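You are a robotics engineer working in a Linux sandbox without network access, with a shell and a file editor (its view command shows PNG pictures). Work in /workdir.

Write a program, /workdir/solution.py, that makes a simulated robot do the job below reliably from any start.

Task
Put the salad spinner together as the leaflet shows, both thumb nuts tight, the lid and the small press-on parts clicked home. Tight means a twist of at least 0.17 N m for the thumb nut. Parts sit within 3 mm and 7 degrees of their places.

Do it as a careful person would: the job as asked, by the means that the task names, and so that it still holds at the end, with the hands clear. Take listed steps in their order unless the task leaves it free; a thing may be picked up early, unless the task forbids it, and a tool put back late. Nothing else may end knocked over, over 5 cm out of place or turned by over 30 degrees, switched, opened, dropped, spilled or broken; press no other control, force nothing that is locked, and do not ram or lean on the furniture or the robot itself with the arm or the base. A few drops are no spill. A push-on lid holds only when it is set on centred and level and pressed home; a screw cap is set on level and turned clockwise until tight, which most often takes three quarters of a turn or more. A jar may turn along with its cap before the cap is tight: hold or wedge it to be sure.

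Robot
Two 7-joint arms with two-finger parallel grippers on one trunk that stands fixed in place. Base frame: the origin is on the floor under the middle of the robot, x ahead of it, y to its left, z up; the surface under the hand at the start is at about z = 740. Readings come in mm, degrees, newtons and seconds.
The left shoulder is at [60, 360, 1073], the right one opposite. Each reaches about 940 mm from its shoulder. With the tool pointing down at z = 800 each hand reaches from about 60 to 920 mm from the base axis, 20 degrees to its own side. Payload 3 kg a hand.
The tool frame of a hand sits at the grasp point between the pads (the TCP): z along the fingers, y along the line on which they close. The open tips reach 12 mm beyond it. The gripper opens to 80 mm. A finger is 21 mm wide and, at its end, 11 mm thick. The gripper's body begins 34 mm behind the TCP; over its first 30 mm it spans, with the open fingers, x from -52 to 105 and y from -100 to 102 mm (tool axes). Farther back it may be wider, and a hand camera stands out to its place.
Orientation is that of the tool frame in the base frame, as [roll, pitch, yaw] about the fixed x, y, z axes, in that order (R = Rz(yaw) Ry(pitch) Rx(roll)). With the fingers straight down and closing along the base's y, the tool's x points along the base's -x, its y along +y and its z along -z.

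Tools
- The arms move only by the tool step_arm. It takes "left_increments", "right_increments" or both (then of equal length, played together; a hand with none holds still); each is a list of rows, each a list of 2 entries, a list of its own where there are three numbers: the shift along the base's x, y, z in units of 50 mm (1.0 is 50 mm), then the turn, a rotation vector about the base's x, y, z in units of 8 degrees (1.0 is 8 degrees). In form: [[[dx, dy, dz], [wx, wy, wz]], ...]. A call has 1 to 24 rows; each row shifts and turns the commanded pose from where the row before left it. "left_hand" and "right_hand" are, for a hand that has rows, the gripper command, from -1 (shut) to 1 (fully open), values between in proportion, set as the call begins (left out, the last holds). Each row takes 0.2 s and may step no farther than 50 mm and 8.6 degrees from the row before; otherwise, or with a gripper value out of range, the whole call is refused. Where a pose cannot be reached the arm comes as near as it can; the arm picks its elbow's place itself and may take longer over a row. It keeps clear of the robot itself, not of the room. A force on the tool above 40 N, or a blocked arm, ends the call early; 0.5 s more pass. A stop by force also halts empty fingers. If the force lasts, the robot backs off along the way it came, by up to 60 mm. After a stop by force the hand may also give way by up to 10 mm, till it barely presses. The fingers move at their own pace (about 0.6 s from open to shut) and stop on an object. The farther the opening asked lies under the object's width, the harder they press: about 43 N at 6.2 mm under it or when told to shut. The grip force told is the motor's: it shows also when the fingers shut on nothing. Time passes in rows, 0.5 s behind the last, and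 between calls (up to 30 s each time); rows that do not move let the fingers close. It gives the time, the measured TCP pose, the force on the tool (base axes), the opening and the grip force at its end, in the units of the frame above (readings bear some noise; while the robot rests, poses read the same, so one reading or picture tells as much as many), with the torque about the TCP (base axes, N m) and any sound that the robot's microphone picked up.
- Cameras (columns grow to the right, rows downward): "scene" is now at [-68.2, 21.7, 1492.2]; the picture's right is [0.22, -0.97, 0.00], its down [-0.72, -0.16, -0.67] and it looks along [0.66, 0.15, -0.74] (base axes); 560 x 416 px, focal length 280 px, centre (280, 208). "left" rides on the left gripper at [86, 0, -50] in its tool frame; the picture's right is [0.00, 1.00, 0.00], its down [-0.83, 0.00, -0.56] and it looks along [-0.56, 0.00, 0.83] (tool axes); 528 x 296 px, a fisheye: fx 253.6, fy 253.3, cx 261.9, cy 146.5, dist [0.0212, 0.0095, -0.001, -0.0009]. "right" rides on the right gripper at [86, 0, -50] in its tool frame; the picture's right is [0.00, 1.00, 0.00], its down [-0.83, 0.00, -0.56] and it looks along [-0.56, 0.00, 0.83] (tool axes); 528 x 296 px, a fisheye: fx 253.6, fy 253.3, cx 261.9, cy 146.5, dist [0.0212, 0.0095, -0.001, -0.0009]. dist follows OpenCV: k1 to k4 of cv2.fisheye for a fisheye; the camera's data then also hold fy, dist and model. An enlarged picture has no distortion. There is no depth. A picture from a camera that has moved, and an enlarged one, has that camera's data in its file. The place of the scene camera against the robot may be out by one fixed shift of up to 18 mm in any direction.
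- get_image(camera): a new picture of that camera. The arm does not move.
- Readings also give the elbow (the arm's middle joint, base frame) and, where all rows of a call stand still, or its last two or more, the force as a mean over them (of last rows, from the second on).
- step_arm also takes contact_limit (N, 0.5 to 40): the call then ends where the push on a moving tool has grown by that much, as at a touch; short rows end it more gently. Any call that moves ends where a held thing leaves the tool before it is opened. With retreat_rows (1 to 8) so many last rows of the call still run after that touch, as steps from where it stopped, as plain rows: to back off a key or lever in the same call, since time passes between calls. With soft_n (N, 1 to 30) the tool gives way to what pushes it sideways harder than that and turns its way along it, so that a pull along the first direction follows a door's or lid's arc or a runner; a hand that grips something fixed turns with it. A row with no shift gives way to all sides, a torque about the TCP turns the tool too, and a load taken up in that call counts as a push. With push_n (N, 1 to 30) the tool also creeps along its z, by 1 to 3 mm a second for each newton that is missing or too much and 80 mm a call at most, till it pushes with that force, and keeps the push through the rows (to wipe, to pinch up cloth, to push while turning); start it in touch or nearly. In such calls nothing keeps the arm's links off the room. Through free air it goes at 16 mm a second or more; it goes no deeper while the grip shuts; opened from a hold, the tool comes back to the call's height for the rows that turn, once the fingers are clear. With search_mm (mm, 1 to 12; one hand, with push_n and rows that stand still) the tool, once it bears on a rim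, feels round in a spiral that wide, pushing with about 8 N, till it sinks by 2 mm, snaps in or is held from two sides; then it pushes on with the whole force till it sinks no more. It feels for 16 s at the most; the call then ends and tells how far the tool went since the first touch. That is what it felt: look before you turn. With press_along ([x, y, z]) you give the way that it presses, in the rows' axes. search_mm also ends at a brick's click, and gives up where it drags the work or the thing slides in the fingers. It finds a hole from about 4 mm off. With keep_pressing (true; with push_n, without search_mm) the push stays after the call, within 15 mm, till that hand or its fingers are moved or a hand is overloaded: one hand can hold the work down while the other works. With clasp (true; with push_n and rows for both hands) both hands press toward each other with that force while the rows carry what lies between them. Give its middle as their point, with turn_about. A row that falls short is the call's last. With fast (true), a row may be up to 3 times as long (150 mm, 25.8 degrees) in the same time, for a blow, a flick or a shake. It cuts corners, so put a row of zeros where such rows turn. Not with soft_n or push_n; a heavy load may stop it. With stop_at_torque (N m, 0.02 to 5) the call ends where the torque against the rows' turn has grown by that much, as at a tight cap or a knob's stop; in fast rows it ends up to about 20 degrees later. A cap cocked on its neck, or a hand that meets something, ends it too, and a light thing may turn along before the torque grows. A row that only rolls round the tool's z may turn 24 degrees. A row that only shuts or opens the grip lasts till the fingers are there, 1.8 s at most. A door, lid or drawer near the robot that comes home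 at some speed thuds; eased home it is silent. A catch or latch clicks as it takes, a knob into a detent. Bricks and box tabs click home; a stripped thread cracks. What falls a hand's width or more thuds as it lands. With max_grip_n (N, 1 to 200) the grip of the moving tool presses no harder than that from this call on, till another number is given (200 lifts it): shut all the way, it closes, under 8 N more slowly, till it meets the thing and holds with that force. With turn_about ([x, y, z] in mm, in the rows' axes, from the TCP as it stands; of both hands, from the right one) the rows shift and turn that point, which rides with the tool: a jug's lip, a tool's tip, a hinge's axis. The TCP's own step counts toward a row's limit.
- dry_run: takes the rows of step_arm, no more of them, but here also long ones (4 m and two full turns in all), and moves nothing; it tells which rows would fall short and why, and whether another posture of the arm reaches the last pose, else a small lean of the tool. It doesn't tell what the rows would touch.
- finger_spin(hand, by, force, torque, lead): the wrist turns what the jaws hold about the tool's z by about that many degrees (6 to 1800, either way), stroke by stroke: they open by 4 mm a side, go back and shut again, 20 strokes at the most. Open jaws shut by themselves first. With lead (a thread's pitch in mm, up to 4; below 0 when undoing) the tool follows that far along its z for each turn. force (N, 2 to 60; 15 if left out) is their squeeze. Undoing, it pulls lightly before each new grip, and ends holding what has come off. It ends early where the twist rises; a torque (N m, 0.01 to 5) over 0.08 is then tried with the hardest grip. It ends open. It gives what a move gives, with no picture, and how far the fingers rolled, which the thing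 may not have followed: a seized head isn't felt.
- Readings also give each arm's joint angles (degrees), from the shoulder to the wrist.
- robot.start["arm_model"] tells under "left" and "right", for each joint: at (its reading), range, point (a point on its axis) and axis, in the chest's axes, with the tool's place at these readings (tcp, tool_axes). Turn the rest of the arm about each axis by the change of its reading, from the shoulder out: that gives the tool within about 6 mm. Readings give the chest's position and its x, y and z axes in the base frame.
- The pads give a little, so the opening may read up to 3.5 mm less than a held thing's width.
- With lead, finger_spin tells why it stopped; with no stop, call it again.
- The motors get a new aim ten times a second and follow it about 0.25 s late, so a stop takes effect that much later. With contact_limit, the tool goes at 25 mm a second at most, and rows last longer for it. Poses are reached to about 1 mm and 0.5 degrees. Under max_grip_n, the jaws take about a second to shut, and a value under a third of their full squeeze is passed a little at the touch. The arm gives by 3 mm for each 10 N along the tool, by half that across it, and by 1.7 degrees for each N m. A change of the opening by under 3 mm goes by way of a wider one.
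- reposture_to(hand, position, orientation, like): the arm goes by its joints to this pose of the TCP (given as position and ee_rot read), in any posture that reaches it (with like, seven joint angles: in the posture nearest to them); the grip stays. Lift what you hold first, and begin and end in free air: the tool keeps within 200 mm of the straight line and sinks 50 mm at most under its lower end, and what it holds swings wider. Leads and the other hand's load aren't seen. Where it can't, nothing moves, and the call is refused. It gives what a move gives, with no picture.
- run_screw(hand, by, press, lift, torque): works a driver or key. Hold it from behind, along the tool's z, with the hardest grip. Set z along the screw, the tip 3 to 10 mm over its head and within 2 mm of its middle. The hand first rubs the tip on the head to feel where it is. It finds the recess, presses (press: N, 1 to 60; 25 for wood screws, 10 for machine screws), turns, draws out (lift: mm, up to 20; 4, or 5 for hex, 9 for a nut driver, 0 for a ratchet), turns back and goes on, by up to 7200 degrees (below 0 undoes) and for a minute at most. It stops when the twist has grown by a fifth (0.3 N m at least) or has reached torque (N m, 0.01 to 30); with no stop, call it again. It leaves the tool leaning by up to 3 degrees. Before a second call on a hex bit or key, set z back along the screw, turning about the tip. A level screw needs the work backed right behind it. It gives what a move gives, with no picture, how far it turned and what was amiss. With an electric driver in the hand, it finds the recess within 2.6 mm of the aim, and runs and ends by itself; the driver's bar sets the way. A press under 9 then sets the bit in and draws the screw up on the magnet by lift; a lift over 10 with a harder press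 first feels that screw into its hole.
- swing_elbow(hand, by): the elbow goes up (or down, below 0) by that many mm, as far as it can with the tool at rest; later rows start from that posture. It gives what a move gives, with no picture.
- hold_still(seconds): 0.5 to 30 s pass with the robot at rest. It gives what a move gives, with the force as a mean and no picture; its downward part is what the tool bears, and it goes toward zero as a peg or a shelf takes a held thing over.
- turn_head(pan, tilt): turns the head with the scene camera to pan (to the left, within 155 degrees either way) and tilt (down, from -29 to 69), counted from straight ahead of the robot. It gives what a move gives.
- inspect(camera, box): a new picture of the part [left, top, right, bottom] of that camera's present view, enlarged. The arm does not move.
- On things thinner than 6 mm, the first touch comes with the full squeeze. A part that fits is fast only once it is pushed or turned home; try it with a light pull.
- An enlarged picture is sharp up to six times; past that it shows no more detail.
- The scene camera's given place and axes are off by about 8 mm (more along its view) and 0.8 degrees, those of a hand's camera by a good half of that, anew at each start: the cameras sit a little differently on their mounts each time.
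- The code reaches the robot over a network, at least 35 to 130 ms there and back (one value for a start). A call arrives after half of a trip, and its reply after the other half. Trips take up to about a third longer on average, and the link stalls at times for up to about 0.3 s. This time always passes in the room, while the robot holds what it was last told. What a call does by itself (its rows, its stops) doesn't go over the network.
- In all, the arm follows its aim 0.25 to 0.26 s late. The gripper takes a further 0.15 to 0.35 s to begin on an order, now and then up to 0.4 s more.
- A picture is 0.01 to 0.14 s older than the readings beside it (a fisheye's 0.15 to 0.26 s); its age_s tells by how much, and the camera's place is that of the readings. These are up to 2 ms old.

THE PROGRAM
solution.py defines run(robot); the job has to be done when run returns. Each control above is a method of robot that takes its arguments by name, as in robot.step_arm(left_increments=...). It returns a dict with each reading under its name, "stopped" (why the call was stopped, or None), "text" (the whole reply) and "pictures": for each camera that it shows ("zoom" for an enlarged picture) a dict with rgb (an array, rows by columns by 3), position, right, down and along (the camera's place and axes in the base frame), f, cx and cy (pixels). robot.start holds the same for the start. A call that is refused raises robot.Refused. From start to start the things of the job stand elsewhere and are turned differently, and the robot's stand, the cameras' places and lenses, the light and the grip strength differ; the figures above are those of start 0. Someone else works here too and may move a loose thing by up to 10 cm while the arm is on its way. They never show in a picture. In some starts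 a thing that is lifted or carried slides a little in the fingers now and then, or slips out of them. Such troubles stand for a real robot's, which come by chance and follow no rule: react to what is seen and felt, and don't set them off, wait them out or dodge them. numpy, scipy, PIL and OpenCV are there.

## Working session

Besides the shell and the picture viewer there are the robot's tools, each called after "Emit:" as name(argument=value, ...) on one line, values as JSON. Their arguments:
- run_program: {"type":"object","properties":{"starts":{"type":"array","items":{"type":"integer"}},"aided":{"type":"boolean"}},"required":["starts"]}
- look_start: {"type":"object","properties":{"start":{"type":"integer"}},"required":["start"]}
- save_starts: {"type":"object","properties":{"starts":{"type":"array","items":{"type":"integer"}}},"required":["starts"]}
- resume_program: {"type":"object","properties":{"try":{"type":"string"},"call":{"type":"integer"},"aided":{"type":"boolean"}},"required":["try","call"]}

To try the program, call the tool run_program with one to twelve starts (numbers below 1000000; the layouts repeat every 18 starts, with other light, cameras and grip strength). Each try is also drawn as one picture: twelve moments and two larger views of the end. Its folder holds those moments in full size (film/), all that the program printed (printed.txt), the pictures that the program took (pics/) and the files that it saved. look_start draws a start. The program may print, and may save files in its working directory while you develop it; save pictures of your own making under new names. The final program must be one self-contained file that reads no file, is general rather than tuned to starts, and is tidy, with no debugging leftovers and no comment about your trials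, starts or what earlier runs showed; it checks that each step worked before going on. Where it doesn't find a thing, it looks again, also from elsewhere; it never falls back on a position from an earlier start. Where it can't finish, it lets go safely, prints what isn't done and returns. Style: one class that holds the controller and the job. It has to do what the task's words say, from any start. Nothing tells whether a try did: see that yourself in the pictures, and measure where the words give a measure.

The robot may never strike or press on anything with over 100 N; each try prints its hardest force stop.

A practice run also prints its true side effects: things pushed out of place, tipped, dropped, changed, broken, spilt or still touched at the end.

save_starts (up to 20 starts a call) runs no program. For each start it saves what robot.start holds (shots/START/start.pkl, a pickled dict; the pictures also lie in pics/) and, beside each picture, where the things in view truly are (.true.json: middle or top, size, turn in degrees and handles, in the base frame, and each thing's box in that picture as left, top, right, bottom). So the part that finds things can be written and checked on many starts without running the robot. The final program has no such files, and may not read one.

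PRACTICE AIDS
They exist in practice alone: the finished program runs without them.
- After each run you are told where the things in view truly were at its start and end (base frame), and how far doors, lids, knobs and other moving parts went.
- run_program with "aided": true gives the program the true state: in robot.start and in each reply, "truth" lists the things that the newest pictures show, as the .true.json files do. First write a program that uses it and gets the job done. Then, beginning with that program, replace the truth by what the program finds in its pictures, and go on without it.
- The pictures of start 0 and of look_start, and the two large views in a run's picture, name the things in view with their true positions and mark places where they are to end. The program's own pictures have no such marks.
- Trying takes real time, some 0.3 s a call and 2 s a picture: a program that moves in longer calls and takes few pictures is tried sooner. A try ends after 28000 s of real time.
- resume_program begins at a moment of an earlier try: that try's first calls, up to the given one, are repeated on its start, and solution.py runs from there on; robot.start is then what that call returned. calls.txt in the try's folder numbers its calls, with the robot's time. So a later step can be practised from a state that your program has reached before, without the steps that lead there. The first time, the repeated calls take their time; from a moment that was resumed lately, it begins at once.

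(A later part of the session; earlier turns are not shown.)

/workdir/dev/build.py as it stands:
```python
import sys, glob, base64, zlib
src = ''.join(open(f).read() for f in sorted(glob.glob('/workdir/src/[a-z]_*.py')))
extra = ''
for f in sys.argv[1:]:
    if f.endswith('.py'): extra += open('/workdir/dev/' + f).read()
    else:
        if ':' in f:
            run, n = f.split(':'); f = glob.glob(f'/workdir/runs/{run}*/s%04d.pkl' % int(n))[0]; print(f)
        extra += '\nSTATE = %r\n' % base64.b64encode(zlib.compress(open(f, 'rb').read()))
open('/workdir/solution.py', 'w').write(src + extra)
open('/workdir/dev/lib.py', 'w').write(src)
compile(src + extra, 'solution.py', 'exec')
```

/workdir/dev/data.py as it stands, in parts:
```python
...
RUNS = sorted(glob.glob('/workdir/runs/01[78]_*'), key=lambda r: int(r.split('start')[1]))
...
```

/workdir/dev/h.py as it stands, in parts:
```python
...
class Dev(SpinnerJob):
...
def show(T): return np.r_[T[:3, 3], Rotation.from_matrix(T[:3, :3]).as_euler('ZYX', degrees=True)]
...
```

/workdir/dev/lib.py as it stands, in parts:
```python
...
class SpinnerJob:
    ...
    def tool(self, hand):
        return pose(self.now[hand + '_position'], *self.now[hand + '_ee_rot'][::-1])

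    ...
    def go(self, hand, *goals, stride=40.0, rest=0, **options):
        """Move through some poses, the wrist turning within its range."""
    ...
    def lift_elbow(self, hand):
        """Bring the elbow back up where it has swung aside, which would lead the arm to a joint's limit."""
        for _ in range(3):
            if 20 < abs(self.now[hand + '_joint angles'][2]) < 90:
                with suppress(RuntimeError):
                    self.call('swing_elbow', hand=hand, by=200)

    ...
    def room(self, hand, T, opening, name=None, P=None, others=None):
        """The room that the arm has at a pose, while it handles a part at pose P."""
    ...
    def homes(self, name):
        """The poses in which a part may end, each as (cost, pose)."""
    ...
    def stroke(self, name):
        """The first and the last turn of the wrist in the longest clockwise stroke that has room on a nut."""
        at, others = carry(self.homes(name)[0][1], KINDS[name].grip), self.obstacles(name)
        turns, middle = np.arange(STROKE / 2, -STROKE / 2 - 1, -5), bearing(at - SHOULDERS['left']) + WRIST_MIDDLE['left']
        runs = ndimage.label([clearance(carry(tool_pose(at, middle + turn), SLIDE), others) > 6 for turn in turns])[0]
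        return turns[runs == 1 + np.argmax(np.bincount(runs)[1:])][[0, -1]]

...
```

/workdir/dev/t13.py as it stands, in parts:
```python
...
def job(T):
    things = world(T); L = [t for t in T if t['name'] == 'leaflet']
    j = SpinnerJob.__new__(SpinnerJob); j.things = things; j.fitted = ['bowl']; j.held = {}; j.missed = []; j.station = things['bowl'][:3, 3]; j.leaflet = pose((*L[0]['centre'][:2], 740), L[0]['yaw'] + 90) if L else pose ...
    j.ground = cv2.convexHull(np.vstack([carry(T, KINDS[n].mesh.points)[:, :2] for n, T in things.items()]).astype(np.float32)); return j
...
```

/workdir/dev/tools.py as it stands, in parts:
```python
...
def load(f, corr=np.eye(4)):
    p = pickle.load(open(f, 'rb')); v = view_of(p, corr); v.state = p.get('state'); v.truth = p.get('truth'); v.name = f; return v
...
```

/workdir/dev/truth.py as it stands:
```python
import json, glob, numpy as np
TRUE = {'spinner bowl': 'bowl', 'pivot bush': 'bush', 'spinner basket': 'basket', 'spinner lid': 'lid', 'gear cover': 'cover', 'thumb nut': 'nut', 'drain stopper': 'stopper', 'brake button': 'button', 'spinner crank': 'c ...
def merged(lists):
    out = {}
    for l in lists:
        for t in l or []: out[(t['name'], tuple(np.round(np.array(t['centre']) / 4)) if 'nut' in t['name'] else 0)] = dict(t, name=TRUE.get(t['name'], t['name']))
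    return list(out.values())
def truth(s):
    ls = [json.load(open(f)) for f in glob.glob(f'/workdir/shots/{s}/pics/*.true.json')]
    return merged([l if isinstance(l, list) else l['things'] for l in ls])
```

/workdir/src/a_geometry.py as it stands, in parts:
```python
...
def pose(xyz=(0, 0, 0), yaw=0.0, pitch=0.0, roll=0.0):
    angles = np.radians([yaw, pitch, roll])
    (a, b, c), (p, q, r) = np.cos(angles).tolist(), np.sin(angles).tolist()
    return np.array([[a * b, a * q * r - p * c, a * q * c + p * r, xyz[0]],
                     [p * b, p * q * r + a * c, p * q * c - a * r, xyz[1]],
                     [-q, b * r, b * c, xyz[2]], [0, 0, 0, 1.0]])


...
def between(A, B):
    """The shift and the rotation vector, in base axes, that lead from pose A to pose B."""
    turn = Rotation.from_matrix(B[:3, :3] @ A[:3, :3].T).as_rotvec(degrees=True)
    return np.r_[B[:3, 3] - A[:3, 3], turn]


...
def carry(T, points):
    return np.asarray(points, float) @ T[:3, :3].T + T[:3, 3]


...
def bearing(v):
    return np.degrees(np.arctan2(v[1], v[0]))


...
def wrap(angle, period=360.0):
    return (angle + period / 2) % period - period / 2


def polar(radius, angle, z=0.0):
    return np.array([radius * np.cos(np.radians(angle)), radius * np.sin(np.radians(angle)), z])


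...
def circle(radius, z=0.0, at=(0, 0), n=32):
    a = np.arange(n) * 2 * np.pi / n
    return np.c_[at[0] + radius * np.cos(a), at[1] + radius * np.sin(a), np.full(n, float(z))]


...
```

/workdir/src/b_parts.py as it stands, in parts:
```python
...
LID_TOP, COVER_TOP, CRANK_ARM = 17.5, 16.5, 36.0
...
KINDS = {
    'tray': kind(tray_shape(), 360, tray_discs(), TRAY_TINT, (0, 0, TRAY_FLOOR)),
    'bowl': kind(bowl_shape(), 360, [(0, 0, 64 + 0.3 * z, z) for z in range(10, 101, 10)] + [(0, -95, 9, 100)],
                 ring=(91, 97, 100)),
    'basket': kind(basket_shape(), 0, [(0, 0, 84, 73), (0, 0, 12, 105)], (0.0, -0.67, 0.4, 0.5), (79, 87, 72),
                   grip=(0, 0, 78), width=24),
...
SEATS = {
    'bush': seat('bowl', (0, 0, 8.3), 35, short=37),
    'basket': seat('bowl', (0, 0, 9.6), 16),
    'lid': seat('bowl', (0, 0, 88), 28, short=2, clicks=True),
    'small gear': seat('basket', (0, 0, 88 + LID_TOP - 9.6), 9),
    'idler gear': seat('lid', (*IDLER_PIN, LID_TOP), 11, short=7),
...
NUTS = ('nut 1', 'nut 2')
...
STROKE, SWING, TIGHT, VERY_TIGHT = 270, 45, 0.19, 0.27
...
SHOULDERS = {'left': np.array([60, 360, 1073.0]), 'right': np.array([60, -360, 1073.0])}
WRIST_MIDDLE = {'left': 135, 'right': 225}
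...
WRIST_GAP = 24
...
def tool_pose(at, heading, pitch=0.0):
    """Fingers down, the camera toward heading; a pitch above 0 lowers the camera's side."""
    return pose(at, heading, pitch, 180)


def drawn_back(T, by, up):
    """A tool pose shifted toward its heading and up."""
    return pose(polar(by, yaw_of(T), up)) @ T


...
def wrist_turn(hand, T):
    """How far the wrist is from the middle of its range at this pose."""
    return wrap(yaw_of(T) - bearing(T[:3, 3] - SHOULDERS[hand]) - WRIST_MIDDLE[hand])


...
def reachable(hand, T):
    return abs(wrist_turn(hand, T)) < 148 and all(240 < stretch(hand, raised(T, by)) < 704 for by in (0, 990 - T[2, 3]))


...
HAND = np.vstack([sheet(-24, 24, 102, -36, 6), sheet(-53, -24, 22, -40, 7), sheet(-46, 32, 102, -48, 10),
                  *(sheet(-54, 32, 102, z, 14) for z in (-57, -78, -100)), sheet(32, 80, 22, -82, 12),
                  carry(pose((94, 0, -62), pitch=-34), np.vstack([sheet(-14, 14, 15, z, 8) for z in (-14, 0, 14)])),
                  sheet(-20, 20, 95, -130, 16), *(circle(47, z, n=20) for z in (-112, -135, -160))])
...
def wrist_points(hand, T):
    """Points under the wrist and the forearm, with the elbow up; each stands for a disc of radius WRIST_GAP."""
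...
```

```bash
cd /workdir; cat src/b_parts.py; cat dev/t13.py
```

```text
# ---------------------------------------------------------------- the kit (mm; each part's origin is under its axis)

AXLE, IDLER_PIN, DRAIN, STUDS = (58.0, 0.0), (18.1, 20.7), (-35.0, -66.0), ((-52.0, 0.0), (24.0, -46.0))
LID_TOP, COVER_TOP, CRANK_ARM = 17.5, 16.5, 36.0
TABLE, TRAY_HALF, TRAY_FLOOR, HOLDERS = 740.0, np.array([130, 170]), 4.0, ((30, -60, 9.5), (90, -60, 11.5))
HANDLE = pose((-30, 60, LID_TOP), 24)
COVER_DISCS = [(*AXLE, 38), (*IDLER_PIN, 24), (*STUDS[0], 14), (*STUDS[1], 14)]


def rounded(radius, foot, top, fillet):
    return [(radius, foot), (radius, top - fillet), (radius - 0.3 * fillet, top - 0.3 * fillet), (radius - fillet, top)]


def plug(stem, stem_top, head, top):
    return shape([lathe([(stem - 1, 0), (stem, 1), (stem, stem_top), (head, stem_top), (head, top - 1.7),
                         (head - 1.7, top)])])


def gear(count, root, tip, extras=(), marks=()):
    return shape([[teeth(count, root, tip, 2.8, z) for z in (0, 9)], lathe([(root + 0.1, 0), (root + 0.1, 10)], n=48),
                  *extras], marks)


def square_shaft(side, foot, shoulder, tip, top):
    return [slab(s, s, z) for s, z in ((side, foot), (side, shoulder), (tip, top))]


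def bowl_shape(floor=True):
    key = [slab(width, 7.7, z) + [0, -97.7, 0] for width, z in ((15.5, 74), (15.5, 94), (8, 100))]
    pivot = [lathe([(10, 7.8), (10, 8.3)]), lathe(rounded(4, 8.3, 18, 1.5))]
    return shape([key, *pivot * floor], [circle(94, 99.5, n=96), *[circle(59.6, 1.5, n=64)] * floor])


def basket_shape():
    column = [(12, 45), (12, 79.5), (9.5, 82.3), (6.2, 82.3), (6.2, 93), (4.7, 94), (4.7, 101.3), (2.6, 104.3)]
    return shape([lathe(column)], [circle(80.8, 72.2, n=96), circle(84, 72.2, n=96)])


def lid_shape():
    z = LID_TOP
    solids = [lathe([(100.1, 0), (100.1, z)], n=96), lathe(rounded(4, z, z + 58, 1.5), AXLE, 20),
              lathe(rounded(3, z, z + 11, 1.2), IDLER_PIN, 16),
              [carry(HANDLE, hull([(x, y, r) for x in (-21.5, 21.5) for y in (-3, 3)], h))
               for r, h in ((4, 0), (4, 18), (2, 20))]]
    solids += [lathe([(6, z), (6, z + 14), *rounded(3, z + 14, z + 27, 1)], at, 16) for at in STUDS]
    arrow = np.array([(0, -99, z + 0.2), (11, -82.1, z + 0.2), (-11, -82.1, z + 0.2)])
    return shape(solids, [circle(6.6, z), circle(7.7, z, DRAIN), arrow])


def cover_shape():
    z = COVER_TOP
    return shape([[hull(COVER_DISCS, 0), hull(COVER_DISCS, z)], lathe([(10, z), (10, z + 11), (7.1, z + 11), (7.1, z + 1)])],
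                 [circle(11.7, z, AXLE)] + [circle(3.6, z, at) for at in STUDS])


def crank_shape():
    end = (CRANK_ARM, 0)
    return shape([lathe([(14, 0), (14, 15.8)]), [slab(22, 14, z) + [20, 0, 0] for z in (0, 7.8)],
                  lathe([(9, 0), (9, 9)], end), lathe(rounded(4, 9, 26.5, 1.3), end, 20)], [slab(15.7, 15.7, 15.8)])


def tray_outline(z):
    corners = [(a * (TRAY_HALF[0] - 18), b * (TRAY_HALF[1] - 18), 18) for a in (-1, 1) for b in (-1, 1)]
    return hull(corners, z)


def tray_shape():
    return shape([lathe([(r, TRAY_FLOOR), (r, 18), (r - 3.8, 18), (r - 3.8, 6)], (x, y)) for x, y, r in HOLDERS],
                 [tray_outline(10.5)])


def tray_discs():
    a, b = TRAY_HALF - 3.5
    rim = [(side * a, y, 3.5, 11) for side in (-1, 1) for y in np.linspace(14 - b, b - 14, 52)]
    rim += [(x, side * b, 3.5, 11) for side in (-1, 1) for x in np.linspace(14 - a, a - 14, 39)]
    rim += [(i * (a - 14.5 + x), k * (b - 14.5 + y), 3.5, 11) for i in (-1, 1) for k in (-1, 1)
            for x, y, _ in circle(14.5, n=16)[1:4]]
    return rim + [(*holder, 18) for holder in HOLDERS]


def kind(mesh, period, discs, tint=None, ring=(7, 16, 15), rests=(), grip=(0, 0, 0), width=0, headings=range(0, 360, 15)):
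    """What the program knows of a kind of part.

    period: the turn after which it looks the same (0: round); discs: (x, y, radius, top) that cover it;
    tint: its brightness and hue against the table's, and how far the brightness varies;
    ring: the least and greatest radius and the height of a round outline on it;
    rests: the tilts at which it can lie; grip, width, headings: where and how the tool holds it.
    """
    return Record(mesh=mesh, period=period, discs=np.array(discs, float), tint=tint, ring=ring, rests=rests,
                  grip=np.array(grip, float), width=width, headings=headings, height=mesh.points[:, 2].max(),
                  radius=norm(mesh.points[:, :2]).max())


WOOD = np.array([4.55, 0.32, 0.42])
WOOD_TINT, TRAY_TINT, MARK_TINT = (0, 0, 0, 0.6), (0.3, -0.45, -0.53, 0.45), (0.15, 0.34, 0.35, 0.45)
MARKS = {'bowl': (98, 92), 'lid': (88, LID_TOP)}
KINDS = {
    'tray': kind(tray_shape(), 360, tray_discs(), TRAY_TINT, (0, 0, TRAY_FLOOR)),
    'bowl': kind(bowl_shape(), 360, [(0, 0, 64 + 0.3 * z, z) for z in range(10, 101, 10)] + [(0, -95, 9, 100)],
                 ring=(91, 97, 100)),
    'basket': kind(basket_shape(), 0, [(0, 0, 84, 73), (0, 0, 12, 105)], (0.0, -0.67, 0.4, 0.5), (79, 87, 72),
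                   grip=(0, 0, 78), width=24),
    'lid': kind(lid_shape(), 360, [(0, 0, 100, LID_TOP), (*AXLE, 4, 76), (*IDLER_PIN, 3, 29)]
                + [(*at, 6, 45) for at in STUDS] + [(*carry(HANDLE, (x, 0, 0))[:2], 8, 38) for x in range(-18, 19, 9)],
                (0.72, -0.27, -0.38, 0.3), (96, 104, LID_TOP), grip=carry(HANDLE, (0, 0, 14.5)), width=14, headings=(24, 204)),
    'cover': kind(cover_shape(), 360, [(*d, COVER_TOP) for d in COVER_DISCS] + [(0, 0, 10, 28)]
                  + [(x, y, r, COVER_TOP) for x, y, r in ((-26, -1, 21), (-4, -4, 30), (25, -15, 36))],
                  (-0.08, -0.72, 0.48, 0.35), (0, 0, COVER_TOP), grip=(0, 0, COVER_TOP + 14), width=20),
    'large gear': kind(gear(24, 27, 32.3, [lathe([(11, 10), (11, 32.2)]), square_shaft(14.8, 32.2, 46, 11, 48.4)]),
                       90, [(0, 0, 32.5, 10), (0, 0, 11, 48.5)], (-0.09, 0.34, 0.3, 0.3), (25, 34, 10),
                       grip=(0, 0, 32), width=22),
    'crank': kind(crank_shape(), 360, [(0, 0, 14, 16), (16, 0, 7, 8), (24, 0, 7, 8), (CRANK_ARM, 0, 9, 9), (CRANK_ARM, 0, 4, 27)],
                  (0.65, -0.29, -0.38, 0.35), grip=(0, 0, 15.5), width=28),
    'idler gear': kind(gear(12, 11.85, 17.2, marks=[circle(3.25, 10)]), 30, [(0, 0, 17.3, 10)], (-0.05, -0.64, -0.93, 0.35),
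                       grip=(0, 0, 15), width=34, headings=range(0, 360, 30)),
    'small gear': kind(gear(10, 9.3, 14.75, marks=[slab(9, 9, 10)]), 180, [(0, 0, 14.8, 10)], (0.2, -0.11, 0.7, 0.35),
                       grip=(0, 0, 15), width=29, headings=range(18, 360, 36)),
    'bush': kind(shape([lathe(rounded(8, 0, 15.6, 2))], [circle(4.4)]), 0, [(0, 0, 8, 16)], (0.65, -0.27, -0.28, 0.3),
                 rests=(90,), grip=(0, 0, 16), width=16),
    'nut 1': kind(shape([lathe([(10.8, 0), (10.8, 13), (10.1, 14)])], [circle(3.3), circle(3.3, 14)]), 0, [(0, 0, 11, 14)],
                (-0.6, -0.25, -0.36, 0.28), rests=(90,), grip=(0, 0, 15.5), width=22),
    'stopper': kind(plug(7.3, 9, 12, 22), 0, [(0, 0, 12, 22)], (0.0, -0.32, -0.4, 0.25),
                    rests=(60,), grip=(0, 0, 24), width=24),
    'button': kind(plug(5.3, 12.9, 10, 22.4), 0, [(0, 0, 10, 23)], (-0.11, 0.8, -0.27, 0.35),
                   rests=(74,), grip=(0, 0, 26), width=20),
    'grip': kind(shape([lathe(rounded(11, 0, 30, 3))], [circle(4.2)]), 0, [(0, 0, 11, 30)], (0.18, 0.1, -0.98, 0.35),
                 rests=(90,), grip=(0, 0, 22), width=22),
    'cap': kind(shape([lathe(rounded(10, 0, 13, 0.8))], [circle(4.2)]), 0, [(0, 0, 10, 13)], (0.35, -0.26, -0.34, 0.5),
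                rests=(90,), grip=(0, 0, 15.5), width=20),
}
KINDS['nut 2'] = KINDS['nut 1']
DETAILS = {'bowl': (bowl_shape(floor=False), range(-12, 13, 3)),
           'basket': (shape([square_shaft(7.8, 95.9, 101.3, 4.4, 104.3)]), range(-45, 45, 6)),
           'large gear': (shape([square_shaft(14.8, 32.2, 46, 11, 48.4)]), range(-45, 45, 6))}
LEAFLET = kind(shape([[slab(193, 420, 0), slab(2, 420, 265)]]), 180, [], (0.35, -0.23, -0.3, 0.45), (0, 0, 0))


def seat(host, at, entry, short=0.0, clicks=False):
    """Where a part belongs on its host, how far above that they first meet, and how far short of it lowering ends."""
    return Record(host=host, at=np.array(at, float), entry=entry, short=short, clicks=clicks)


SEATS = {
    'bush': seat('bowl', (0, 0, 8.3), 35, short=37),
    'basket': seat('bowl', (0, 0, 9.6), 16),
    'lid': seat('bowl', (0, 0, 88), 28, short=2, clicks=True),
    'small gear': seat('basket', (0, 0, 88 + LID_TOP - 9.6), 9),
    'idler gear': seat('lid', (*IDLER_PIN, LID_TOP), 11, short=7),
    'large gear': seat('lid', (*AXLE, LID_TOP), 58),
    'cover': seat('lid', (0, 0, LID_TOP), 58),
    'nut 1': seat('lid', (*STUDS[0], LID_TOP + COVER_TOP), 11, short=6.5),
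    'nut 2': seat('lid', (*STUDS[1], LID_TOP + COVER_TOP), 11, short=6.5),
    'button': seat('cover', (0, 0, COVER_TOP - 1.9), 13, clicks=True),
    'stopper': seat('lid', (*DRAIN, LID_TOP - 9), 9, clicks=True),
    'crank': seat('large gear', (0, 0, 32.2), 26),
    'cap': seat('lid', (*AXLE, LID_TOP + 49.5), 10, clicks=True),
    'grip': seat('crank', (CRANK_ARM, 0, 8), 18, clicks=True),
}
NUTS = ('nut 1', 'nut 2')
LOOK_ALIKES = ('bush', 'cap', 'stopper', *NUTS)
STROKE, SWING, TIGHT, VERY_TIGHT = 270, 45, 0.19, 0.27
TEETH = {'small gear': 10, 'idler gear': 12, 'large gear': 24}


def discs_of(name, T):
    """The upright discs (x, y, radius, top) that cover a part at a pose."""
    part = KINDS[name]
    if lean_of(T) > 20:
        points = carry(T, part.mesh.points)
        return np.array([[*points.mean(0)[:2], norm((points - points.mean(0))[:, :2]).max(), points[:, 2].max()]])
    return np.c_[carry(T, part.discs[:, :3] * [1, 1, 0])[:, :2], part.discs[:, 2], T[2, 3] + part.discs[:, 3]]


def meshing_yaw(driver, A, name, at):
    """A yaw at which the teeth of a gear at a point fall between those of the driver at pose A."""
    toward = bearing(at - A[:3, 3])
    return toward + 180 + ((toward - yaw_of(A)) * TEETH[driver] - 180) / TEETH[name]


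# ---------------------------------------------------------------- the robot's hands (tool frame)

SHOULDERS = {'left': np.array([60, 360, 1073.0]), 'right': np.array([60, -360, 1073.0])}
WRIST_MIDDLE = {'left': 135, 'right': 225}
LOOKOUTS = {'right': [(510, -90), (760, -90), (760, -330), (510, -330)],
            'left': [(510, 150), (760, 150), (760, 390), (510, 390), (510, 620), (760, 620)]}
WRIST_GAP = 24
OFFSETS = ((0, 0), (0, 2), (0, 4), (0, 6.5), (4, 0), (-4, 0))
PITCHES = (-48, -40, -32, -24, -16, -8, 0, 8, 16, 24, 30)
FINGER = shape([[slab(width, outer - inner, z) + [0, (inner + outer) / 2, 0] for width, inner, outer, z in
                 ((22, 12, 28, -37), (22, 6, 15, -10), (22, -0.3, 15, -9.9), (22, -0.3, 13, 12.3))]])


def tool_pose(at, heading, pitch=0.0):
    """Fingers down, the camera toward heading; a pitch above 0 lowers the camera's side."""
    return pose(at, heading, pitch, 180)


def drawn_back(T, by, up):
    """A tool pose shifted toward its heading and up."""
    return pose(polar(by, yaw_of(T), up)) @ T


def tool_angles(T):
    """The heading, the pitch and the roll of a tool pose."""
    return np.degrees([np.arctan2(T[1, 0], T[0, 0]), -np.arcsin(T[2, 0]), np.arctan2(-T[2, 1], -T[2, 2])])


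def fingers(T, opening):
    return [(FINGER, T @ pose(yaw=side) @ pose((0, opening / 2, 0))) for side in (0, 180)]


def wrist_turn(hand, T):
    """How far the wrist is from the middle of its range at this pose."""
    return wrap(yaw_of(T) - bearing(T[:3, 3] - SHOULDERS[hand]) - WRIST_MIDDLE[hand])


def stretch(hand, T):
    """The distance from the shoulder to the wrist at this pose."""
    back = SHOULDERS[hand] - (T[:3, 3] - 207 * T[:3, 2])
    along = back @ T[:3, 2]
    return np.hypot(along, norm(back - along * T[:3, 2]) - 88)


def reachable(hand, T):
    return abs(wrist_turn(hand, T)) < 148 and all(240 < stretch(hand, raised(T, by)) < 704 for by in (0, 990 - T[2, 3]))


def sheet(x0, x1, half, z, step):
    x, y = np.meshgrid(np.linspace(x0, x1, int((x1 - x0) / step) + 2), np.linspace(-half, half, int(2 * half / step) + 2))
    return np.c_[x.ravel(), y.ravel(), np.full(x.size, z)]


HAND = np.vstack([sheet(-24, 24, 102, -36, 6), sheet(-53, -24, 22, -40, 7), sheet(-46, 32, 102, -48, 10),
                  *(sheet(-54, 32, 102, z, 14) for z in (-57, -78, -100)), sheet(32, 80, 22, -82, 12),
                  carry(pose((94, 0, -62), pitch=-34), np.vstack([sheet(-14, 14, 15, z, 8) for z in (-14, 0, 14)])),
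                  sheet(-20, 20, 95, -130, 16), *(circle(47, z, n=20) for z in (-112, -135, -160))])
SLIDE = sheet(-12, 12, 25, -22, 6) - [0, 57, 0]


@cache
def finger_points(opening):
    one = np.vstack([sheet(-11, 11, thick / 2, z, 6) + [0, (opening + thick) / 2, 0]
                     for thick, z in ((13, 12.3), (14, 2), (15, -10), (21, -23), (28, -36))])
    return np.vstack([one, one * [1, -1, 1], SLIDE])


def wrist_points(hand, T):
    """Points under the wrist and the forearm, with the elbow up; each stands for a disc of radius WRIST_GAP."""
    flange, axis = carry(T, (0, 0, -207)), T[:3, 2]
    back = (SHOULDERS[hand] - flange) / norm(SHOULDERS[hand] - flange)
    rise = np.degrees(np.arccos(np.clip(stretch(hand, T) / 720, 0, 1)))
    forearm = carry(pose(yaw=bearing(back), pitch=-rise), (norm(back[:2]), 0, back[2]))
    hinge = np.cross(axis, forearm) / norm(np.cross(axis, forearm))
    spine = flange + 88 * np.cross(hinge, axis) + sheet(0, 160, 80, 0, 34)[:, :2] @ [forearm, hinge]
    return np.vstack([spine - 56 * UP, (spine[:, None] + circle(24, -32, n=6)).reshape(-1, 3)])


def clearance(points, discs, enough=12.0):
    """How far the points keep from the side or the top of every disc; height counts threefold."""
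    least, most = points.min(0), points.max(0)
    outside = norm(discs[:, :2] - np.clip(discs[:, :2], least[:2], most[:2])) - discs[:, 2]
    discs = discs[(outside < enough) & (discs[:, 3] > least[2] - enough / 3)]
    points = points[points[:, 2] < discs[:, 3].max(initial=0) + enough / 3]
    aside = cdist(points[:, :2], discs[:, :2]) - discs[:, 2]
    return np.maximum(aside, 3 * (points[:, 2:] - discs[:, 3])).min(initial=enough)


def tip_depth(pitch):
    """How far the fingers reach under the TCP at a pitch."""
    return polar(1, abs(pitch))[:2] @ [12.3, 11]


def grasps(name, P, pitches=PITCHES, offsets=OFFSETS):
    """The ways to hold a part where it rests, the plainest first; an offset is a shift (ahead, up) of the tool."""
    part, tilt, points = KINDS[name], lean_of(P), carry(P, KINDS[name].mesh.points)
    tips = carry(P, part.grip) - 12.3 * UP
    if tilt > 45:
        tips = np.r_[carry(P, max(17.5, part.grip[2] - 2) * UP)[:2], points[:, 2].min() + 2]
    holds = [(tips, heading, part.width) for heading in yaw_of(P) + np.array(part.headings)]
    if 45 < tilt < 135:
        along = bearing(P[:3, 2])
        holds = [(tips, along + turn, part.width) for turn in (0, 180)]
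        holds += [(np.r_[middle_of(name, P)[:2], tips[2]], along + turn, np.ptp(points @ polar(1, along))) for turn in (90, 270)]
    options = [Record(cost=abs(pitch) / 12 + 0.5 * up + 0.8 * abs(ahead) + glare(heading), width=width, pitch=pitch,
                      offset=(ahead, up), tool=tool_pose(at + polar(ahead, heading, tip_depth(pitch) + up), heading, pitch))
               for pitch in pitches for ahead, up in offsets for at, heading, width in holds
               if at[2] + up + polar(7, abs(pitch))[1] < points[:, 2].max() - 3.6]
    return sorted(options, key=lambda option: option.cost)


def put_downs(hand, name, held, spot, pitch):
    """The reachable poses of the tool and of its part for putting the part down on a spot."""
    level = tool_pose((0, 0, 0), 0, np.clip(pitch, PITCHES[0], PITCHES[-1]))
    lowest = min(carry(level @ held, KINDS[name].mesh.points)[:, 2].min(), -tip_depth(tool_angles(level)[1]) - 1)
    level = pose(-np.r_[middle_of(name, level @ held)[:2], lowest]) @ level
    for turn in sorted(range(-135, 136, 30), key=abs):
        T = pose(spot, bearing(spot - SHOULDERS[hand]) + WRIST_MIDDLE[hand] + turn) @ level
        if reachable(hand, T):
            yield T, T @ held


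def crowding(room, least=1.5):
    """A cost for having little room."""
    return np.inf if room < least else 0.8 * max(0.0, 9 - room) + 10 * max(0.0, 1.5 - room)


def glare(heading):
    """A cost for looking toward the window."""
    return max(0.0, -np.cos(np.radians(heading))) ** 2
from data import *
from truth import truth
from multiprocessing import Pool
def world(T):
    things = {}
    for t in T:
        n = t['name']
        if n == 'nut': n = 'nut 2' if 'nut 1' in things else 'nut 1'
        if n not in KINDS: continue
        things[n] = true_pose(t) if t['tilt'] < 5 else resting(n, np.array([*t['centre'][:2], t['foot_top_z'][0]]), t['yaw'], KINDS[n].rests[0])
    return things
def job(T):
    things = world(T); L = [t for t in T if t['name'] == 'leaflet']
    j = SpinnerJob.__new__(SpinnerJob); j.things = things; j.fitted = ['bowl']; j.held = {}; j.missed = []; j.station = things['bowl'][:3, 3]; j.leaflet = pose((*L[0]['centre'][:2], 740), L[0]['yaw'] + 90) if L else pose((1020, 200, 740))
    j.ground = cv2.convexHull(np.vstack([carry(T, KINDS[n].mesh.points)[:, :2] for n, T in things.items()]).astype(np.float32)); return j
def one(a):
    s, seed = a
    T = pickle.load(open([r for r in RUNS if r.endswith(f'start{s}')][0] + '/truth.pkl', 'rb')) if s not in (11, 12, 17) else truth(s)
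    j = job(T); out = [str(s)]; t0 = time.time(); rng = np.random.default_rng(seed * 100 + s)
    for n in SEATS:
        if seed and rng.random() < 0.5:
            for _ in range(30):
                P = j.things[n]; at = middle_of(n, P) + polar(rng.uniform(30, 100), rng.uniform(0, 360)); at[2] = floor_at(j.things['tray'], at)
                Q = resting(n, at, rng.uniform(0, 360), rng.choice([0, *KINDS[n].rests]) if seed > 1 else 0)
                if clearance(carry(Q, KINDS[n].mesh.points), j.obstacles(n)) > 5 and cv2.pointPolygonTest(j.ground, tuple(at[:2]), True) > 0: j.things[n] = Q; break
        for k in range(5):
            t1 = time.time()
            try: w = j.plan(n)
            except RuntimeError as e: out.append(f'FAIL {n} {show(j.things[n]).round()} {time.time()-t1:.0f}s'); w = None; break
            if w.shove is not None:
                j.things = {o: pose(w.shove * (o in j.fitted)) @ P for o, P in j.things.items()}; out.append(f'SHOVE{norm(w.shove):.0f}/{norm(j.things["bowl"][:3,3]-j.station):.0f}[{time.time()-t1:.0f}s]'); continue
            p = tool_angles(w.tool)[1]
            if w.rest is not None: out.append(f'{n}:{w.hand[0]}{p:.0f}' + ('L' if lean_of(j.things[n]) > 45 else '') + (f'({w.cost:.0f})' if w.cost > 7 else '') + (f'[{time.time()-t1:.0f}s]' if time.time() - t1 > 4 else '')); j.things[n] = w.rest
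            else:
                if abs(p) > 1 or w.cost > 5: out.append(f'{n}=>{p:.0f}({w.cost:.0f})')
                break
        e = j.seating(n, inv(w.tool) @ j.things[n]) if w else None
        j.things[n] = e.home if e else j.homes(n)[0][1]; j.fitted.append(n)
        if n in NUTS:
            try: b = j.bracing(n); out.append(f'B{b.apart:.0f}')
            except RuntimeError: out.append('NOBRACE')
        if 0: out.append(f'<{n} {e.cost:.1f} h{yaw_of(e.tool)-yaw_of(j.things["bowl"]):.0f}>' if e else '')
    return ' '.join(out) + f' {time.time()-t0:.0f}s'
if __name__ == '__main__':
    for r in Pool(2).imap(one, [(s, int(sys.argv[1])) for s in range(18)]): print(r, flush=True)
```

```bash
cd /workdir; cat src/a_geometry.py | sed -n 1,140p; cat dev/h.py dev/e10.py; cat dev/data.py
```

```text
from contextlib import suppress
from functools import cache, reduce
from itertools import product
from types import SimpleNamespace as Record

import cv2
import numpy as np
from scipy import ndimage
from scipy.optimize import linear_sum_assignment
from scipy.spatial import ConvexHull
from scipy.spatial.distance import cdist
from scipy.spatial.transform import Rotation

UP = np.array([0.0, 0.0, 1.0])


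# ---------------------------------------------------------------- poses (4 x 4, mm and degrees)

def pose(xyz=(0, 0, 0), yaw=0.0, pitch=0.0, roll=0.0):
    angles = np.radians([yaw, pitch, roll])
    (a, b, c), (p, q, r) = np.cos(angles).tolist(), np.sin(angles).tolist()
    return np.array([[a * b, a * q * r - p * c, a * q * c + p * r, xyz[0]],
                     [p * b, p * q * r + a * c, p * q * c - a * r, xyz[1]],
                     [-q, b * r, b * c, xyz[2]], [0, 0, 0, 1.0]])


def twist(six):
    """The pose of a shift and a rotation vector."""
    T = pose(six[:3])
    T[:3, :3] = Rotation.from_rotvec(six[3:], degrees=True).as_matrix()
    return T


def between(A, B):
    """The shift and the rotation vector, in base axes, that lead from pose A to pose B."""
    turn = Rotation.from_matrix(B[:3, :3] @ A[:3, :3].T).as_rotvec(degrees=True)
    return np.r_[B[:3, 3] - A[:3, 3], turn]


def stepped(T, six):
    """T shifted, and turned about its own origin, in base axes."""
    out = T.copy()
    out[:3, :3] = twist(six)[:3, :3] @ T[:3, :3]
    out[:3, 3] += six[:3]
    return out


def raised(T, by):
    return pose((0, 0, by)) @ T


def carry(T, points):
    return np.asarray(points, float) @ T[:3, :3].T + T[:3, 3]


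def inv(T):
    return np.linalg.inv(T)


def norm(v):
    return np.sqrt(np.einsum('...i,...i', v, v))


def bearing(v):
    return np.degrees(np.arctan2(v[1], v[0]))


def yaw_of(T):
    return bearing(T[:3, 0])


def lean_of(T):
    return np.degrees(np.arccos(np.clip(T[2, 2], -1, 1)))


def wrap(angle, period=360.0):
    return (angle + period / 2) % period - period / 2


def polar(radius, angle, z=0.0):
    return np.array([radius * np.cos(np.radians(angle)), radius * np.sin(np.radians(angle)), z])


# ---------------------------------------------------------------- shapes

def circle(radius, z=0.0, at=(0, 0), n=32):
    a = np.arange(n) * 2 * np.pi / n
    return np.c_[at[0] + radius * np.cos(a), at[1] + radius * np.sin(a), np.full(n, float(z))]


def slab(length, width, z):
    return np.array([[1, -1, 0], [1, 1, 0], [-1, 1, 0], [-1, -1, 0]]) * [length / 2, width / 2, 0] + z * UP


def lathe(profile, at=(0, 0), n=32):
    return [circle(r, z, at, n) for r, z in profile]


def hull(discs, z):
    """The outline round some discs (x, y, radius)."""
    points = np.vstack([circle(r, z, (x, y), 48) for x, y, r in discs])
    return points[ConvexHull(points[:, :2]).vertices]


def teeth(count, root, tip, thickness, z, phase=0.0):
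    flank = [(root, -thickness / 2), ((root + tip) / 2, -thickness / 2), (tip, -thickness / 8)]
    tooth = np.array([(x, y, z) for x, y in flank + [(x, -y) for x, y in flank[::-1]]])
    return np.vstack([carry(pose(yaw=phase + 360 * k / count), tooth) for k in range(count)])


def shape(solids, marks=()):
    """A mesh from solids (stacks of anticlockwise rings, from the foot up) and outlines drawn on them."""
    points, faces = [], []
    for rings in solids:
        n, first = len(rings[0]), len(points)
        points += [*np.vstack(rings), rings[0].mean(0), rings[-1].mean(0)]
        foot, top, last = len(points) - 2, len(points) - 1, first + (len(rings) - 1) * n
        for i in range(n):
            j = (i + 1) % n
            faces += [(foot, first + j, first + i), (top, last + i, last + j)]
            for a in range(first, last, n):
                faces += [(a + i, a + j, a + n + j), (a + i, a + n + j, a + n + i)]
    owner = {(f[k], f[(k + 1) % 3]): i for i, f in enumerate(faces) for k in range(3)}
    edges = [e for e in owner if e[0] < e[1]]
    sides = np.array([(owner[a, b], owner[b, a]) for a, b in edges])
    drawn = []
    for ring in marks:
        drawn += [(len(points) + i, len(points) + (i + 1) % len(ring)) for i in range(len(ring))]
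        points += list(ring)
    points, faces = np.array(points), np.array(faces)
    normals = np.cross(*(points[faces[:, k]] - points[faces[:, 0]] for k in (1, 2)))
    normals /= norm(normals)[:, None] + 1e-12
    sharp = np.sum(normals[sides[:, 0]] * normals[sides[:, 1]], 1) < 0.45
    return Record(points=points, faces=faces, normals=normals, edges=np.array(edges), sides=sides,
                  sharp=sharp, drawn=np.array(drawn, int).reshape(-1, 2))


def facing(mesh, eye):
    return np.sum(mesh.normals * (eye - mesh.points[mesh.faces[:, 0]]), 1) > 1e-6


import pickle, time, base64, zlib, traceback
np.set_printoptions(precision=1, suppress=True, linewidth=200)
TRUE = {'spinner bowl': 'bowl', 'pivot bush': 'bush', 'spinner basket': 'basket', 'spinner lid': 'lid', 'gear cover': 'cover', 'thumb nut': 'nut', 'drain stopper': 'stopper', 'brake button': 'button', 'spinner crank': 'crank', 'spinner grip': 'grip', 'axle cap': 'cap', 'gear tray': 'tray'}
KEEP = ('things', 'fitted', 'held', 'ground', 'leaflet', 'station', 'to_do', 'missed', 'empty', 'correction', 'n', 'mount')
class Dev(SpinnerJob):
    n = 0; verbose = False; log = None
    def __init__(self, robot):
        extra = 0
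        if 'left' not in robot.start.get('pictures', {}) or 'left_position' not in robot.start:
            st = dict(robot.hold_still(seconds=0.5)); st['pictures'] = {h: robot.get_image(camera=h)['pictures'][h] for h in ('left', 'right')}
            robot.start = st; extra = 3
        super().__init__(robot)
        self.log = open('log.txt', 'w')
        if 'STATE' in globals():
            self.__dict__.update(pickle.loads(zlib.decompress(base64.b64decode(STATE))))
        self.n += extra
    def jot(self, *a): print(f'#{self.n} {self.now["clock"]:.0f}s', *a, file=self.log, flush=True)
    def save(self, tag=''):
        pickle.dump({k: getattr(self, k) for k in KEEP}, open('s%04d.pkl' % self.n, 'wb')); self.jot('SAVED', tag)
    def call(self, control, **a):
        r = super().call(control, **a); self.n += 1
        if control == 'inspect':
            p = dict(r['pictures']['zoom']); p['state'] = {k: v for k, v in self.now.items() if k not in ('pictures', 'text', 'truth', 'arm_model')}; p['truth'] = r.get('truth'); p['hand'] = a['camera']; p['corr'] = self.correction.get(a['camera'])
            p['job'] = {k: getattr(self, k) for k in KEEP}
            pickle.dump(p, open('p%04d.pkl' % self.n, 'wb'))
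        odd = {k: v for k, v in r.items() if not k.startswith(('left', 'right', 'chest', 'head', 'clock', 'text', 'truth', 'pictures', 'stopped in', 'stops so far')) and v}
        if odd.get('stopped'): odd['stopped'] = odd['stopped'].split(';')[0][:70]
        h = a.get('hand') or a.get('camera') or ('left' if 'left_increments' in a or control != 'step_arm' else 'right')
        who = '<'.join(f.name for f in traceback.extract_stack()[-2::-1] if f.name in vars(SpinnerJob) and f.name not in ('play', 'go', 'call'))[:40]
        self.jot(h[0], control if control != 'step_arm' else '', who, *self.reading(h), odd or '')
        return r
    def reading(self, h):
        L = self.now
        return L[h + '_position'], L[h + '_ee_rot'], 'F', L[h + '_force'], 'M', L[h + '_moment'], 'w', L[h + '_gripper_width']
    def say(self, h, tag='', *more): print(f'#{self.n}', tag, *self.reading(h), *more)
    def true(self, name):
        return [(t['centre'], t['foot_top_z'], t['yaw'], t['tilt']) for t in self.now.get('truth') or [] if TRUE.get(t['name'], t['name']) == name.rstrip(' 12')]
def show(T): return np.r_[T[:3, 3], Rotation.from_matrix(T[:3, :3]).as_euler('ZYX', degrees=True)]
CAL0 = {'left': twist(np.array([0.214, 2.633, 7.496, 0.063, 0.321, -0.211])), 'right': twist(np.array([-3.494, -1.775, -5.914, -0.387, 0.314, -0.148])), }
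def _logged(fn):
    def wrapper(view, mesh, guesses, *a, **k):
        f = fn(view, mesh, guesses, *a, **k)
        if JOB and (f.score > 0.3 or len(guesses) < 20): JOB[0].jot('   locate', ([n for n in KINDS if KINDS[n].mesh is mesh] + ['detail ' + n for n in DETAILS if DETAILS[n][0] is mesh])[0], show(f.pose), 'moved', between(guesses[len(guesses) // 2], f.pose), 'score %.2f' % f.score, f.seen)
        return f
    return wrapper
JOB = []; locate = _logged(locate)
import warnings; warnings.simplefilter('ignore')
class Whole(Dev):
    fails = 0; limit = 6
    def survey(self):
        if self.things:
            if self.station is None: self.station = self.things['bowl'][:3, 3]; self.to_do = [n for n in SEATS if n not in self.fitted]
            return
        super().survey(); self.save('survey')
        for n, T in self.things.items(): self.jot('   found', n, show(T))
    def plan(self, name):
        w = super().plan(name)
        self.jot('PLAN', name, show(self.things[name]), 'cost %.1f' % w.cost, ('shove', w.shove) if w.shove is not None else (w.hand, show(w.tool), w.offset, None if w.rest is None else show(w.rest)))
        return w
    def bracing(self, name):
        w = super().bracing(name); self.jot('BRACE', name, w.apart, show(w.tool), w.turn); return w
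    def twist(self):
        t = super().twist(); self.jot('TWIST %.2f' % t, self.now['left_finger_force']); print('T%.2f' % t, end=' '); return t
    def recover(self, name, thorough):
        try: super().recover(name, thorough)
        except RuntimeError as e: self.failed(name, e); raise
    def failed(self, name, e):
        self.jot('FAILED', name, e, self.true(name)); print(f'#{self.n}', end=' '); self.fails += 1; self.save('fail')
        if self.fails >= self.limit: print(name, e); raise KeyboardInterrupt
    def step(self, fn, name):
        self.jot('INSERT', name)
        try: fn(name)
        except RuntimeError as e: self.failed(name, e); raise
        self.jot('FITTED', name, 'clicked', self.clicked, show(self.things[name]), self.true(name))
        self.to_do.remove(name); self.save(name); self.to_do.append(name)
        if SEATS[name].clicks and not self.clicked: print('NO CLICK', name)
    def insert(self, name): self.step(super().insert, name)
    def screw_on(self, name): self.step(super().screw_on, name)
def run(robot):
    j = Whole(robot); JOB.append(j); t = time.process_time()
    try: j.run()
    except KeyboardInterrupt: pass
    except Exception: print(traceback.format_exc()[-900:])
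    j.jot('cpu', time.process_time() - t)
import pickle, glob, sys, time
from lib import *
from truth import merged, TRUE
from tools import draw
from mont import mont
np.set_printoptions(precision=2, suppress=True, linewidth=190)
def show(T): return np.r_[T[:3, 3], Rotation.from_matrix(T[:3, :3]).as_euler('ZYX', degrees=True)]
OFF = {'bowl': (0, -4.4), 'cover': (15, -7.6), 'crank': (15.5, 0)}
def true_pose(t):
    P = pose((*t['centre'][:2], t['foot_top_z'][0]), t['yaw'])
    return P @ pose((-np.array(OFF.get(t['name'], (0, 0)) + (0,))))
def getview(f, corr=None):
    p = pickle.load(open(f, 'rb')); h = p['hand']
    v = view_of(p, (corr[h] if corr else p.get('corr', np.eye(4)))); v.hand = h; v.truth = p['truth']; s = p['state']
    v.tool = pose(s[h + '_position'], *s[h + '_ee_rot'][::-1]); v.opening = s[h + '_gripper_width']; v.blinds = fingers(v.tool, v.opening); v.name = f; return v
RUNS = sorted(glob.glob('/workdir/runs/01[78]_*'), key=lambda r: int(r.split('start')[1]))
def dataset(r, calibrated=True):
    corr = pickle.load(open(r + '/cal.pkl', 'rb')) if calibrated else None
    vs = [getview(f, corr) for f in sorted(glob.glob(r + '/p????.pkl'))]
    return Record(over=vs[:4] + vs[8:14], cover=vs[4:8], lid=vs[14:], truth=merged([v.truth for v in vs]), name=r.split('start')[1])
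```

```bash
cd /workdir; cat > dev/t23.py <<'EOF'
from t13 import *
import collections
def one(s):
    T = pickle.load(open([r for r in RUNS if r.endswith(f'start{s}')][0] + '/truth.pkl', 'rb')) if s not in (11, 12, 17) else truth(s)
    self = j = job(T); out = []
    for n in SEATS:
        j.things[n] = j.homes(n)[0][1]; j.fitted.append(n)
        if n in NUTS:
            name = n
            at, (first, last) = carry(self.homes(name)[0][1], KINDS[name].grip), self.stroke(name)
            middle = bearing(at - SHOULDERS['left']) + WRIST_MIDDLE['left']
            c = collections.Counter()
            for spot in carry(self.things['lid'], circle(80, LID_TOP, n=24)):
                turn = np.clip(wrap(bearing(at - spot) - middle) + SWING / 2, last + SWING, first)
                lefts = [tool_pose(at, middle + turn - swung) for swung in (0, SWING / 2, SWING)]
                swept = np.vstack([carry(T, HAND[::4]) for T in lefts])
                for aside, pitch in product((0, -25, 25), (50, 60)):
                    T = tool_pose((0, 0, 0), bearing(SHOULDERS['right'] - spot) + aside, pitch)
                    T = pose(spot - carry(T, (11, 0, 12.3))) @ T
                    a = cdist(swept, carry(T, HAND[::4])).min() > 20
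                    b = cdist(wrist_points('left', lefts[0])[:, :2], wrist_points('right', T)[:, :2]).min() - WRIST_GAP > 20
                    r = reachable('right', T)
                    m = all(self.room('right', drawn_back(T, by, 4), 1) > 8 for by in (0, 30, 60, 120))
                    c['hand'] += a; c['wrist'] += b; c['reach'] += r; c['room'] += m; c['all'] += a and b and r and m
                    c['wristturn'] += abs(wrist_turn('right', T)) < 148
            out.append(f"{n} {first:.0f},{last:.0f} " + ' '.join(f'{k}={v}' for k, v in c.items()))
    return f"{s} bowl {show(j.things['bowl']).round()} " + ' | '.join(out)
if __name__ == '__main__':
    for r in Pool(2).imap(one, range(18)): print(r, flush=True)
EOF
cd dev; export OMP_NUM_THREADS=1 OPENBLAS_NUM_THREADS=1; cd ..; python dev/build.py h.py e10.py; cd dev; timeout 500 python t23.py
```

```text
0 bowl [562. 289. 740.  83.   0.   0.] nut 1 135,-135 hand=0 wrist=8 reach=144 room=9 all=0 wristturn=144 | nut 2 135,-60 hand=13 wrist=32 reach=144 room=9 all=1 wristturn=144
1 bowl [ 725.  217.  740. -175.    0.    0.] nut 1 135,-135 hand=31 wrist=38 reach=84 room=8 all=5 wristturn=144 | nut 2 -5,-135 hand=5 wrist=51 reach=84 room=8 all=1 wristturn=144
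2 bowl [649. 186. 740. -90.   0.   0.] nut 1 135,-135 hand=22 wrist=53 reach=144 room=8 all=0 wristturn=144 | nut 2 95,-135 hand=0 wrist=23 reach=144 room=7 all=0 wristturn=144
3 bowl [587. 151. 740.  46.   0.   0.] nut 1 135,-135 hand=0 wrist=21 reach=144 room=18 all=0 wristturn=144 | nut 2 135,-80 hand=9 wrist=16 reach=144 room=18 all=2 wristturn=144
4 bowl [710. 194. 740. 175.   0.   0.] nut 1 135,-135 hand=30 wrist=20 reach=102 room=10 all=3 wristturn=144 | nut 2 -10,-135 hand=12 wrist=49 reach=102 room=10 all=3 wristturn=144
5 bowl [754. 303. 740.   4.   0.   0.] nut 1 135,-135 hand=0 wrist=30 reach=36 room=29 all=0 wristturn=144 | nut 2 135,-135 hand=4 wrist=8 reach=36 room=29 all=0 wristturn=144
6 bowl [599. 236. 740. -90.   0.   0.] nut 1 135,-135 hand=22 wrist=56 reach=144 room=7 all=0 wristturn=144 | nut 2 90,-135 hand=0 wrist=27 reach=144 room=6 all=0 wristturn=144
7 bowl [670. 236. 740. -91.   0.   0.] nut 1 135,-135 hand=22 wrist=57 reach=102 room=8 all=0 wristturn=144 | nut 2 85,-135 hand=0 wrist=16 reach=102 room=6 all=0 wristturn=144
8 bowl [574. 177. 740. -94.   0.   0.] nut 1 135,-135 hand=24 wrist=57 reach=144 room=6 all=0 wristturn=144 | nut 2 95,-135 hand=0 wrist=32 reach=144 room=6 all=0 wristturn=144
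9 bowl [598. 254. 740. -92.   0.   0.] nut 1 135,-135 hand=24 wrist=56 reach=144 room=6 all=0 wristturn=144 | nut 2 85,-135 hand=0 wrist=28 reach=144 room=6 all=0 wristturn=144
10 bowl [600. 134. 740. 176.   0.   0.] nut 1 135,-135 hand=28 wrist=21 reach=144 room=10 all=4 wristturn=144 | nut 2 0,-135 hand=12 wrist=53 reach=144 room=10 all=3 wristturn=144
11 bowl [677. 222. 740.   3.   0.   0.] nut 1 135,-135 hand=0 wrist=23 reach=106 room=30 all=0 wristturn=144 | nut 2 135,-130 hand=5 wrist=5 reach=106 room=30 all=0 wristturn=144
12 bowl [580. 221. 740. -96.   0.   0.] nut 1 135,-135 hand=25 wrist=58 reach=144 room=4 all=0 wristturn=144 | nut 2 85,-135 hand=0 wrist=33 reach=144 room=4 all=0 wristturn=144
13 bowl [578. 294. 740. -97.   0.   0.] nut 1 135,-135 hand=29 wrist=60 reach=122 room=4 all=0 wristturn=144 | nut 2 75,-135 hand=0 wrist=26 reach=122 room=3 all=0 wristturn=144
14 bowl [653. 142. 740. 173.   0.   0.] nut 1 135,-135 hand=29 wrist=13 reach=144 room=10 all=2 wristturn=144 | nut 2 -5,-135 hand=12 wrist=50 reach=144 room=10 all=3 wristturn=144
15 bowl [669. 255. 740. -89.   0.   0.] nut 1 135,-135 hand=22 wrist=61 reach=93 room=8 all=0 wristturn=144 | nut 2 85,-135 hand=0 wrist=17 reach=93 room=6 all=0 wristturn=144
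16 bowl [499. 136. 740. -90.   0.   0.] nut 1 135,-135 hand=23 wrist=66 reach=144 room=6 all=0 wristturn=144 | nut 2 105,-135 hand=0 wrist=34 reach=144 room=6 all=0 wristturn=144
17 bowl [ 629.  272.  740. -125.    0.    0.] nut 1 135,-135 hand=35 wrist=54 reach=104 room=2 all=1 wristturn=144 | nut 2 45,-135 hand=0 wrist=34 reach=104 room=2 all=0 wristturn=144
```

```bash
cd /workdir; cat > dev/e11.py <<'EOF'
def run(robot):
    j = Dev(robot)
    at = np.array([620, 200, 1010.0])
    middle = bearing(at - SHOULDERS['left']) + WRIST_MIDDLE['left']
    first = True
    for aside, pitch, off in ((0, 60, 0), (0, 60, 25), (0, 60, 180), (35, 60, 0), (-35, 60, 0), (0, 45, 0)):
        head = bearing(SHOULDERS['right'] - at) + aside
        L = tool_pose(at, head + 180 + off)
        R = tool_pose((0, 0, 0), head, pitch); R = pose(at + polar(220, head, -33) - carry(R, (11, 0, 12.3))) @ R
        try:
            if not first: j.go('right', drawn_back(j.tool('right'), 100, 0))
            j.go('right', R, opening=0); j.go('left', L, opening=22); j.lift_elbow('right'); j.lift_elbow('left')
            print('CONF', aside, pitch, off, 'reach', reachable('left', L), reachable('right', R), between(j.tool('left'), L), between(j.tool('right'), R), j.now['right_joint angles'])
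            rows = [[list(map(float, polar(-10, head) / 50)), [0, 0, 0]]] * 22
            r = robot.dry_run(right_increments=rows)
            print(r['text'][:700] if first else r['text'][:330])
            print('model', [(220 - 10 * k, round(cdist(carry(L, HAND), carry(drawn_back(R, -10 * k, 0), HAND)).min())) for k in range(8, 22, 2)])
            if first or off == 25:
                for k in range(9):
                    ok = j.go('right', drawn_back(R, -80 - 15 * k, 0), stride=15, contact_limit=3)
                    print(140 - 15 * k, between(j.tool('right'), drawn_back(R, -80 - 15 * k, 0)), between(j.tool('left'), L)[:3], round(cdist(carry(j.tool('left'), HAND), carry(j.tool('right'), HAND)).min()), j.now['stopped'], j.now['right_force'])
                    if not ok: break
                print(j.now['text'][:400])
                robot.get_image(camera='scene')
        except RuntimeError as e: print(e)
        first = False
EOF
python dev/build.py h.py e11.py
```

```text
(no output)
```

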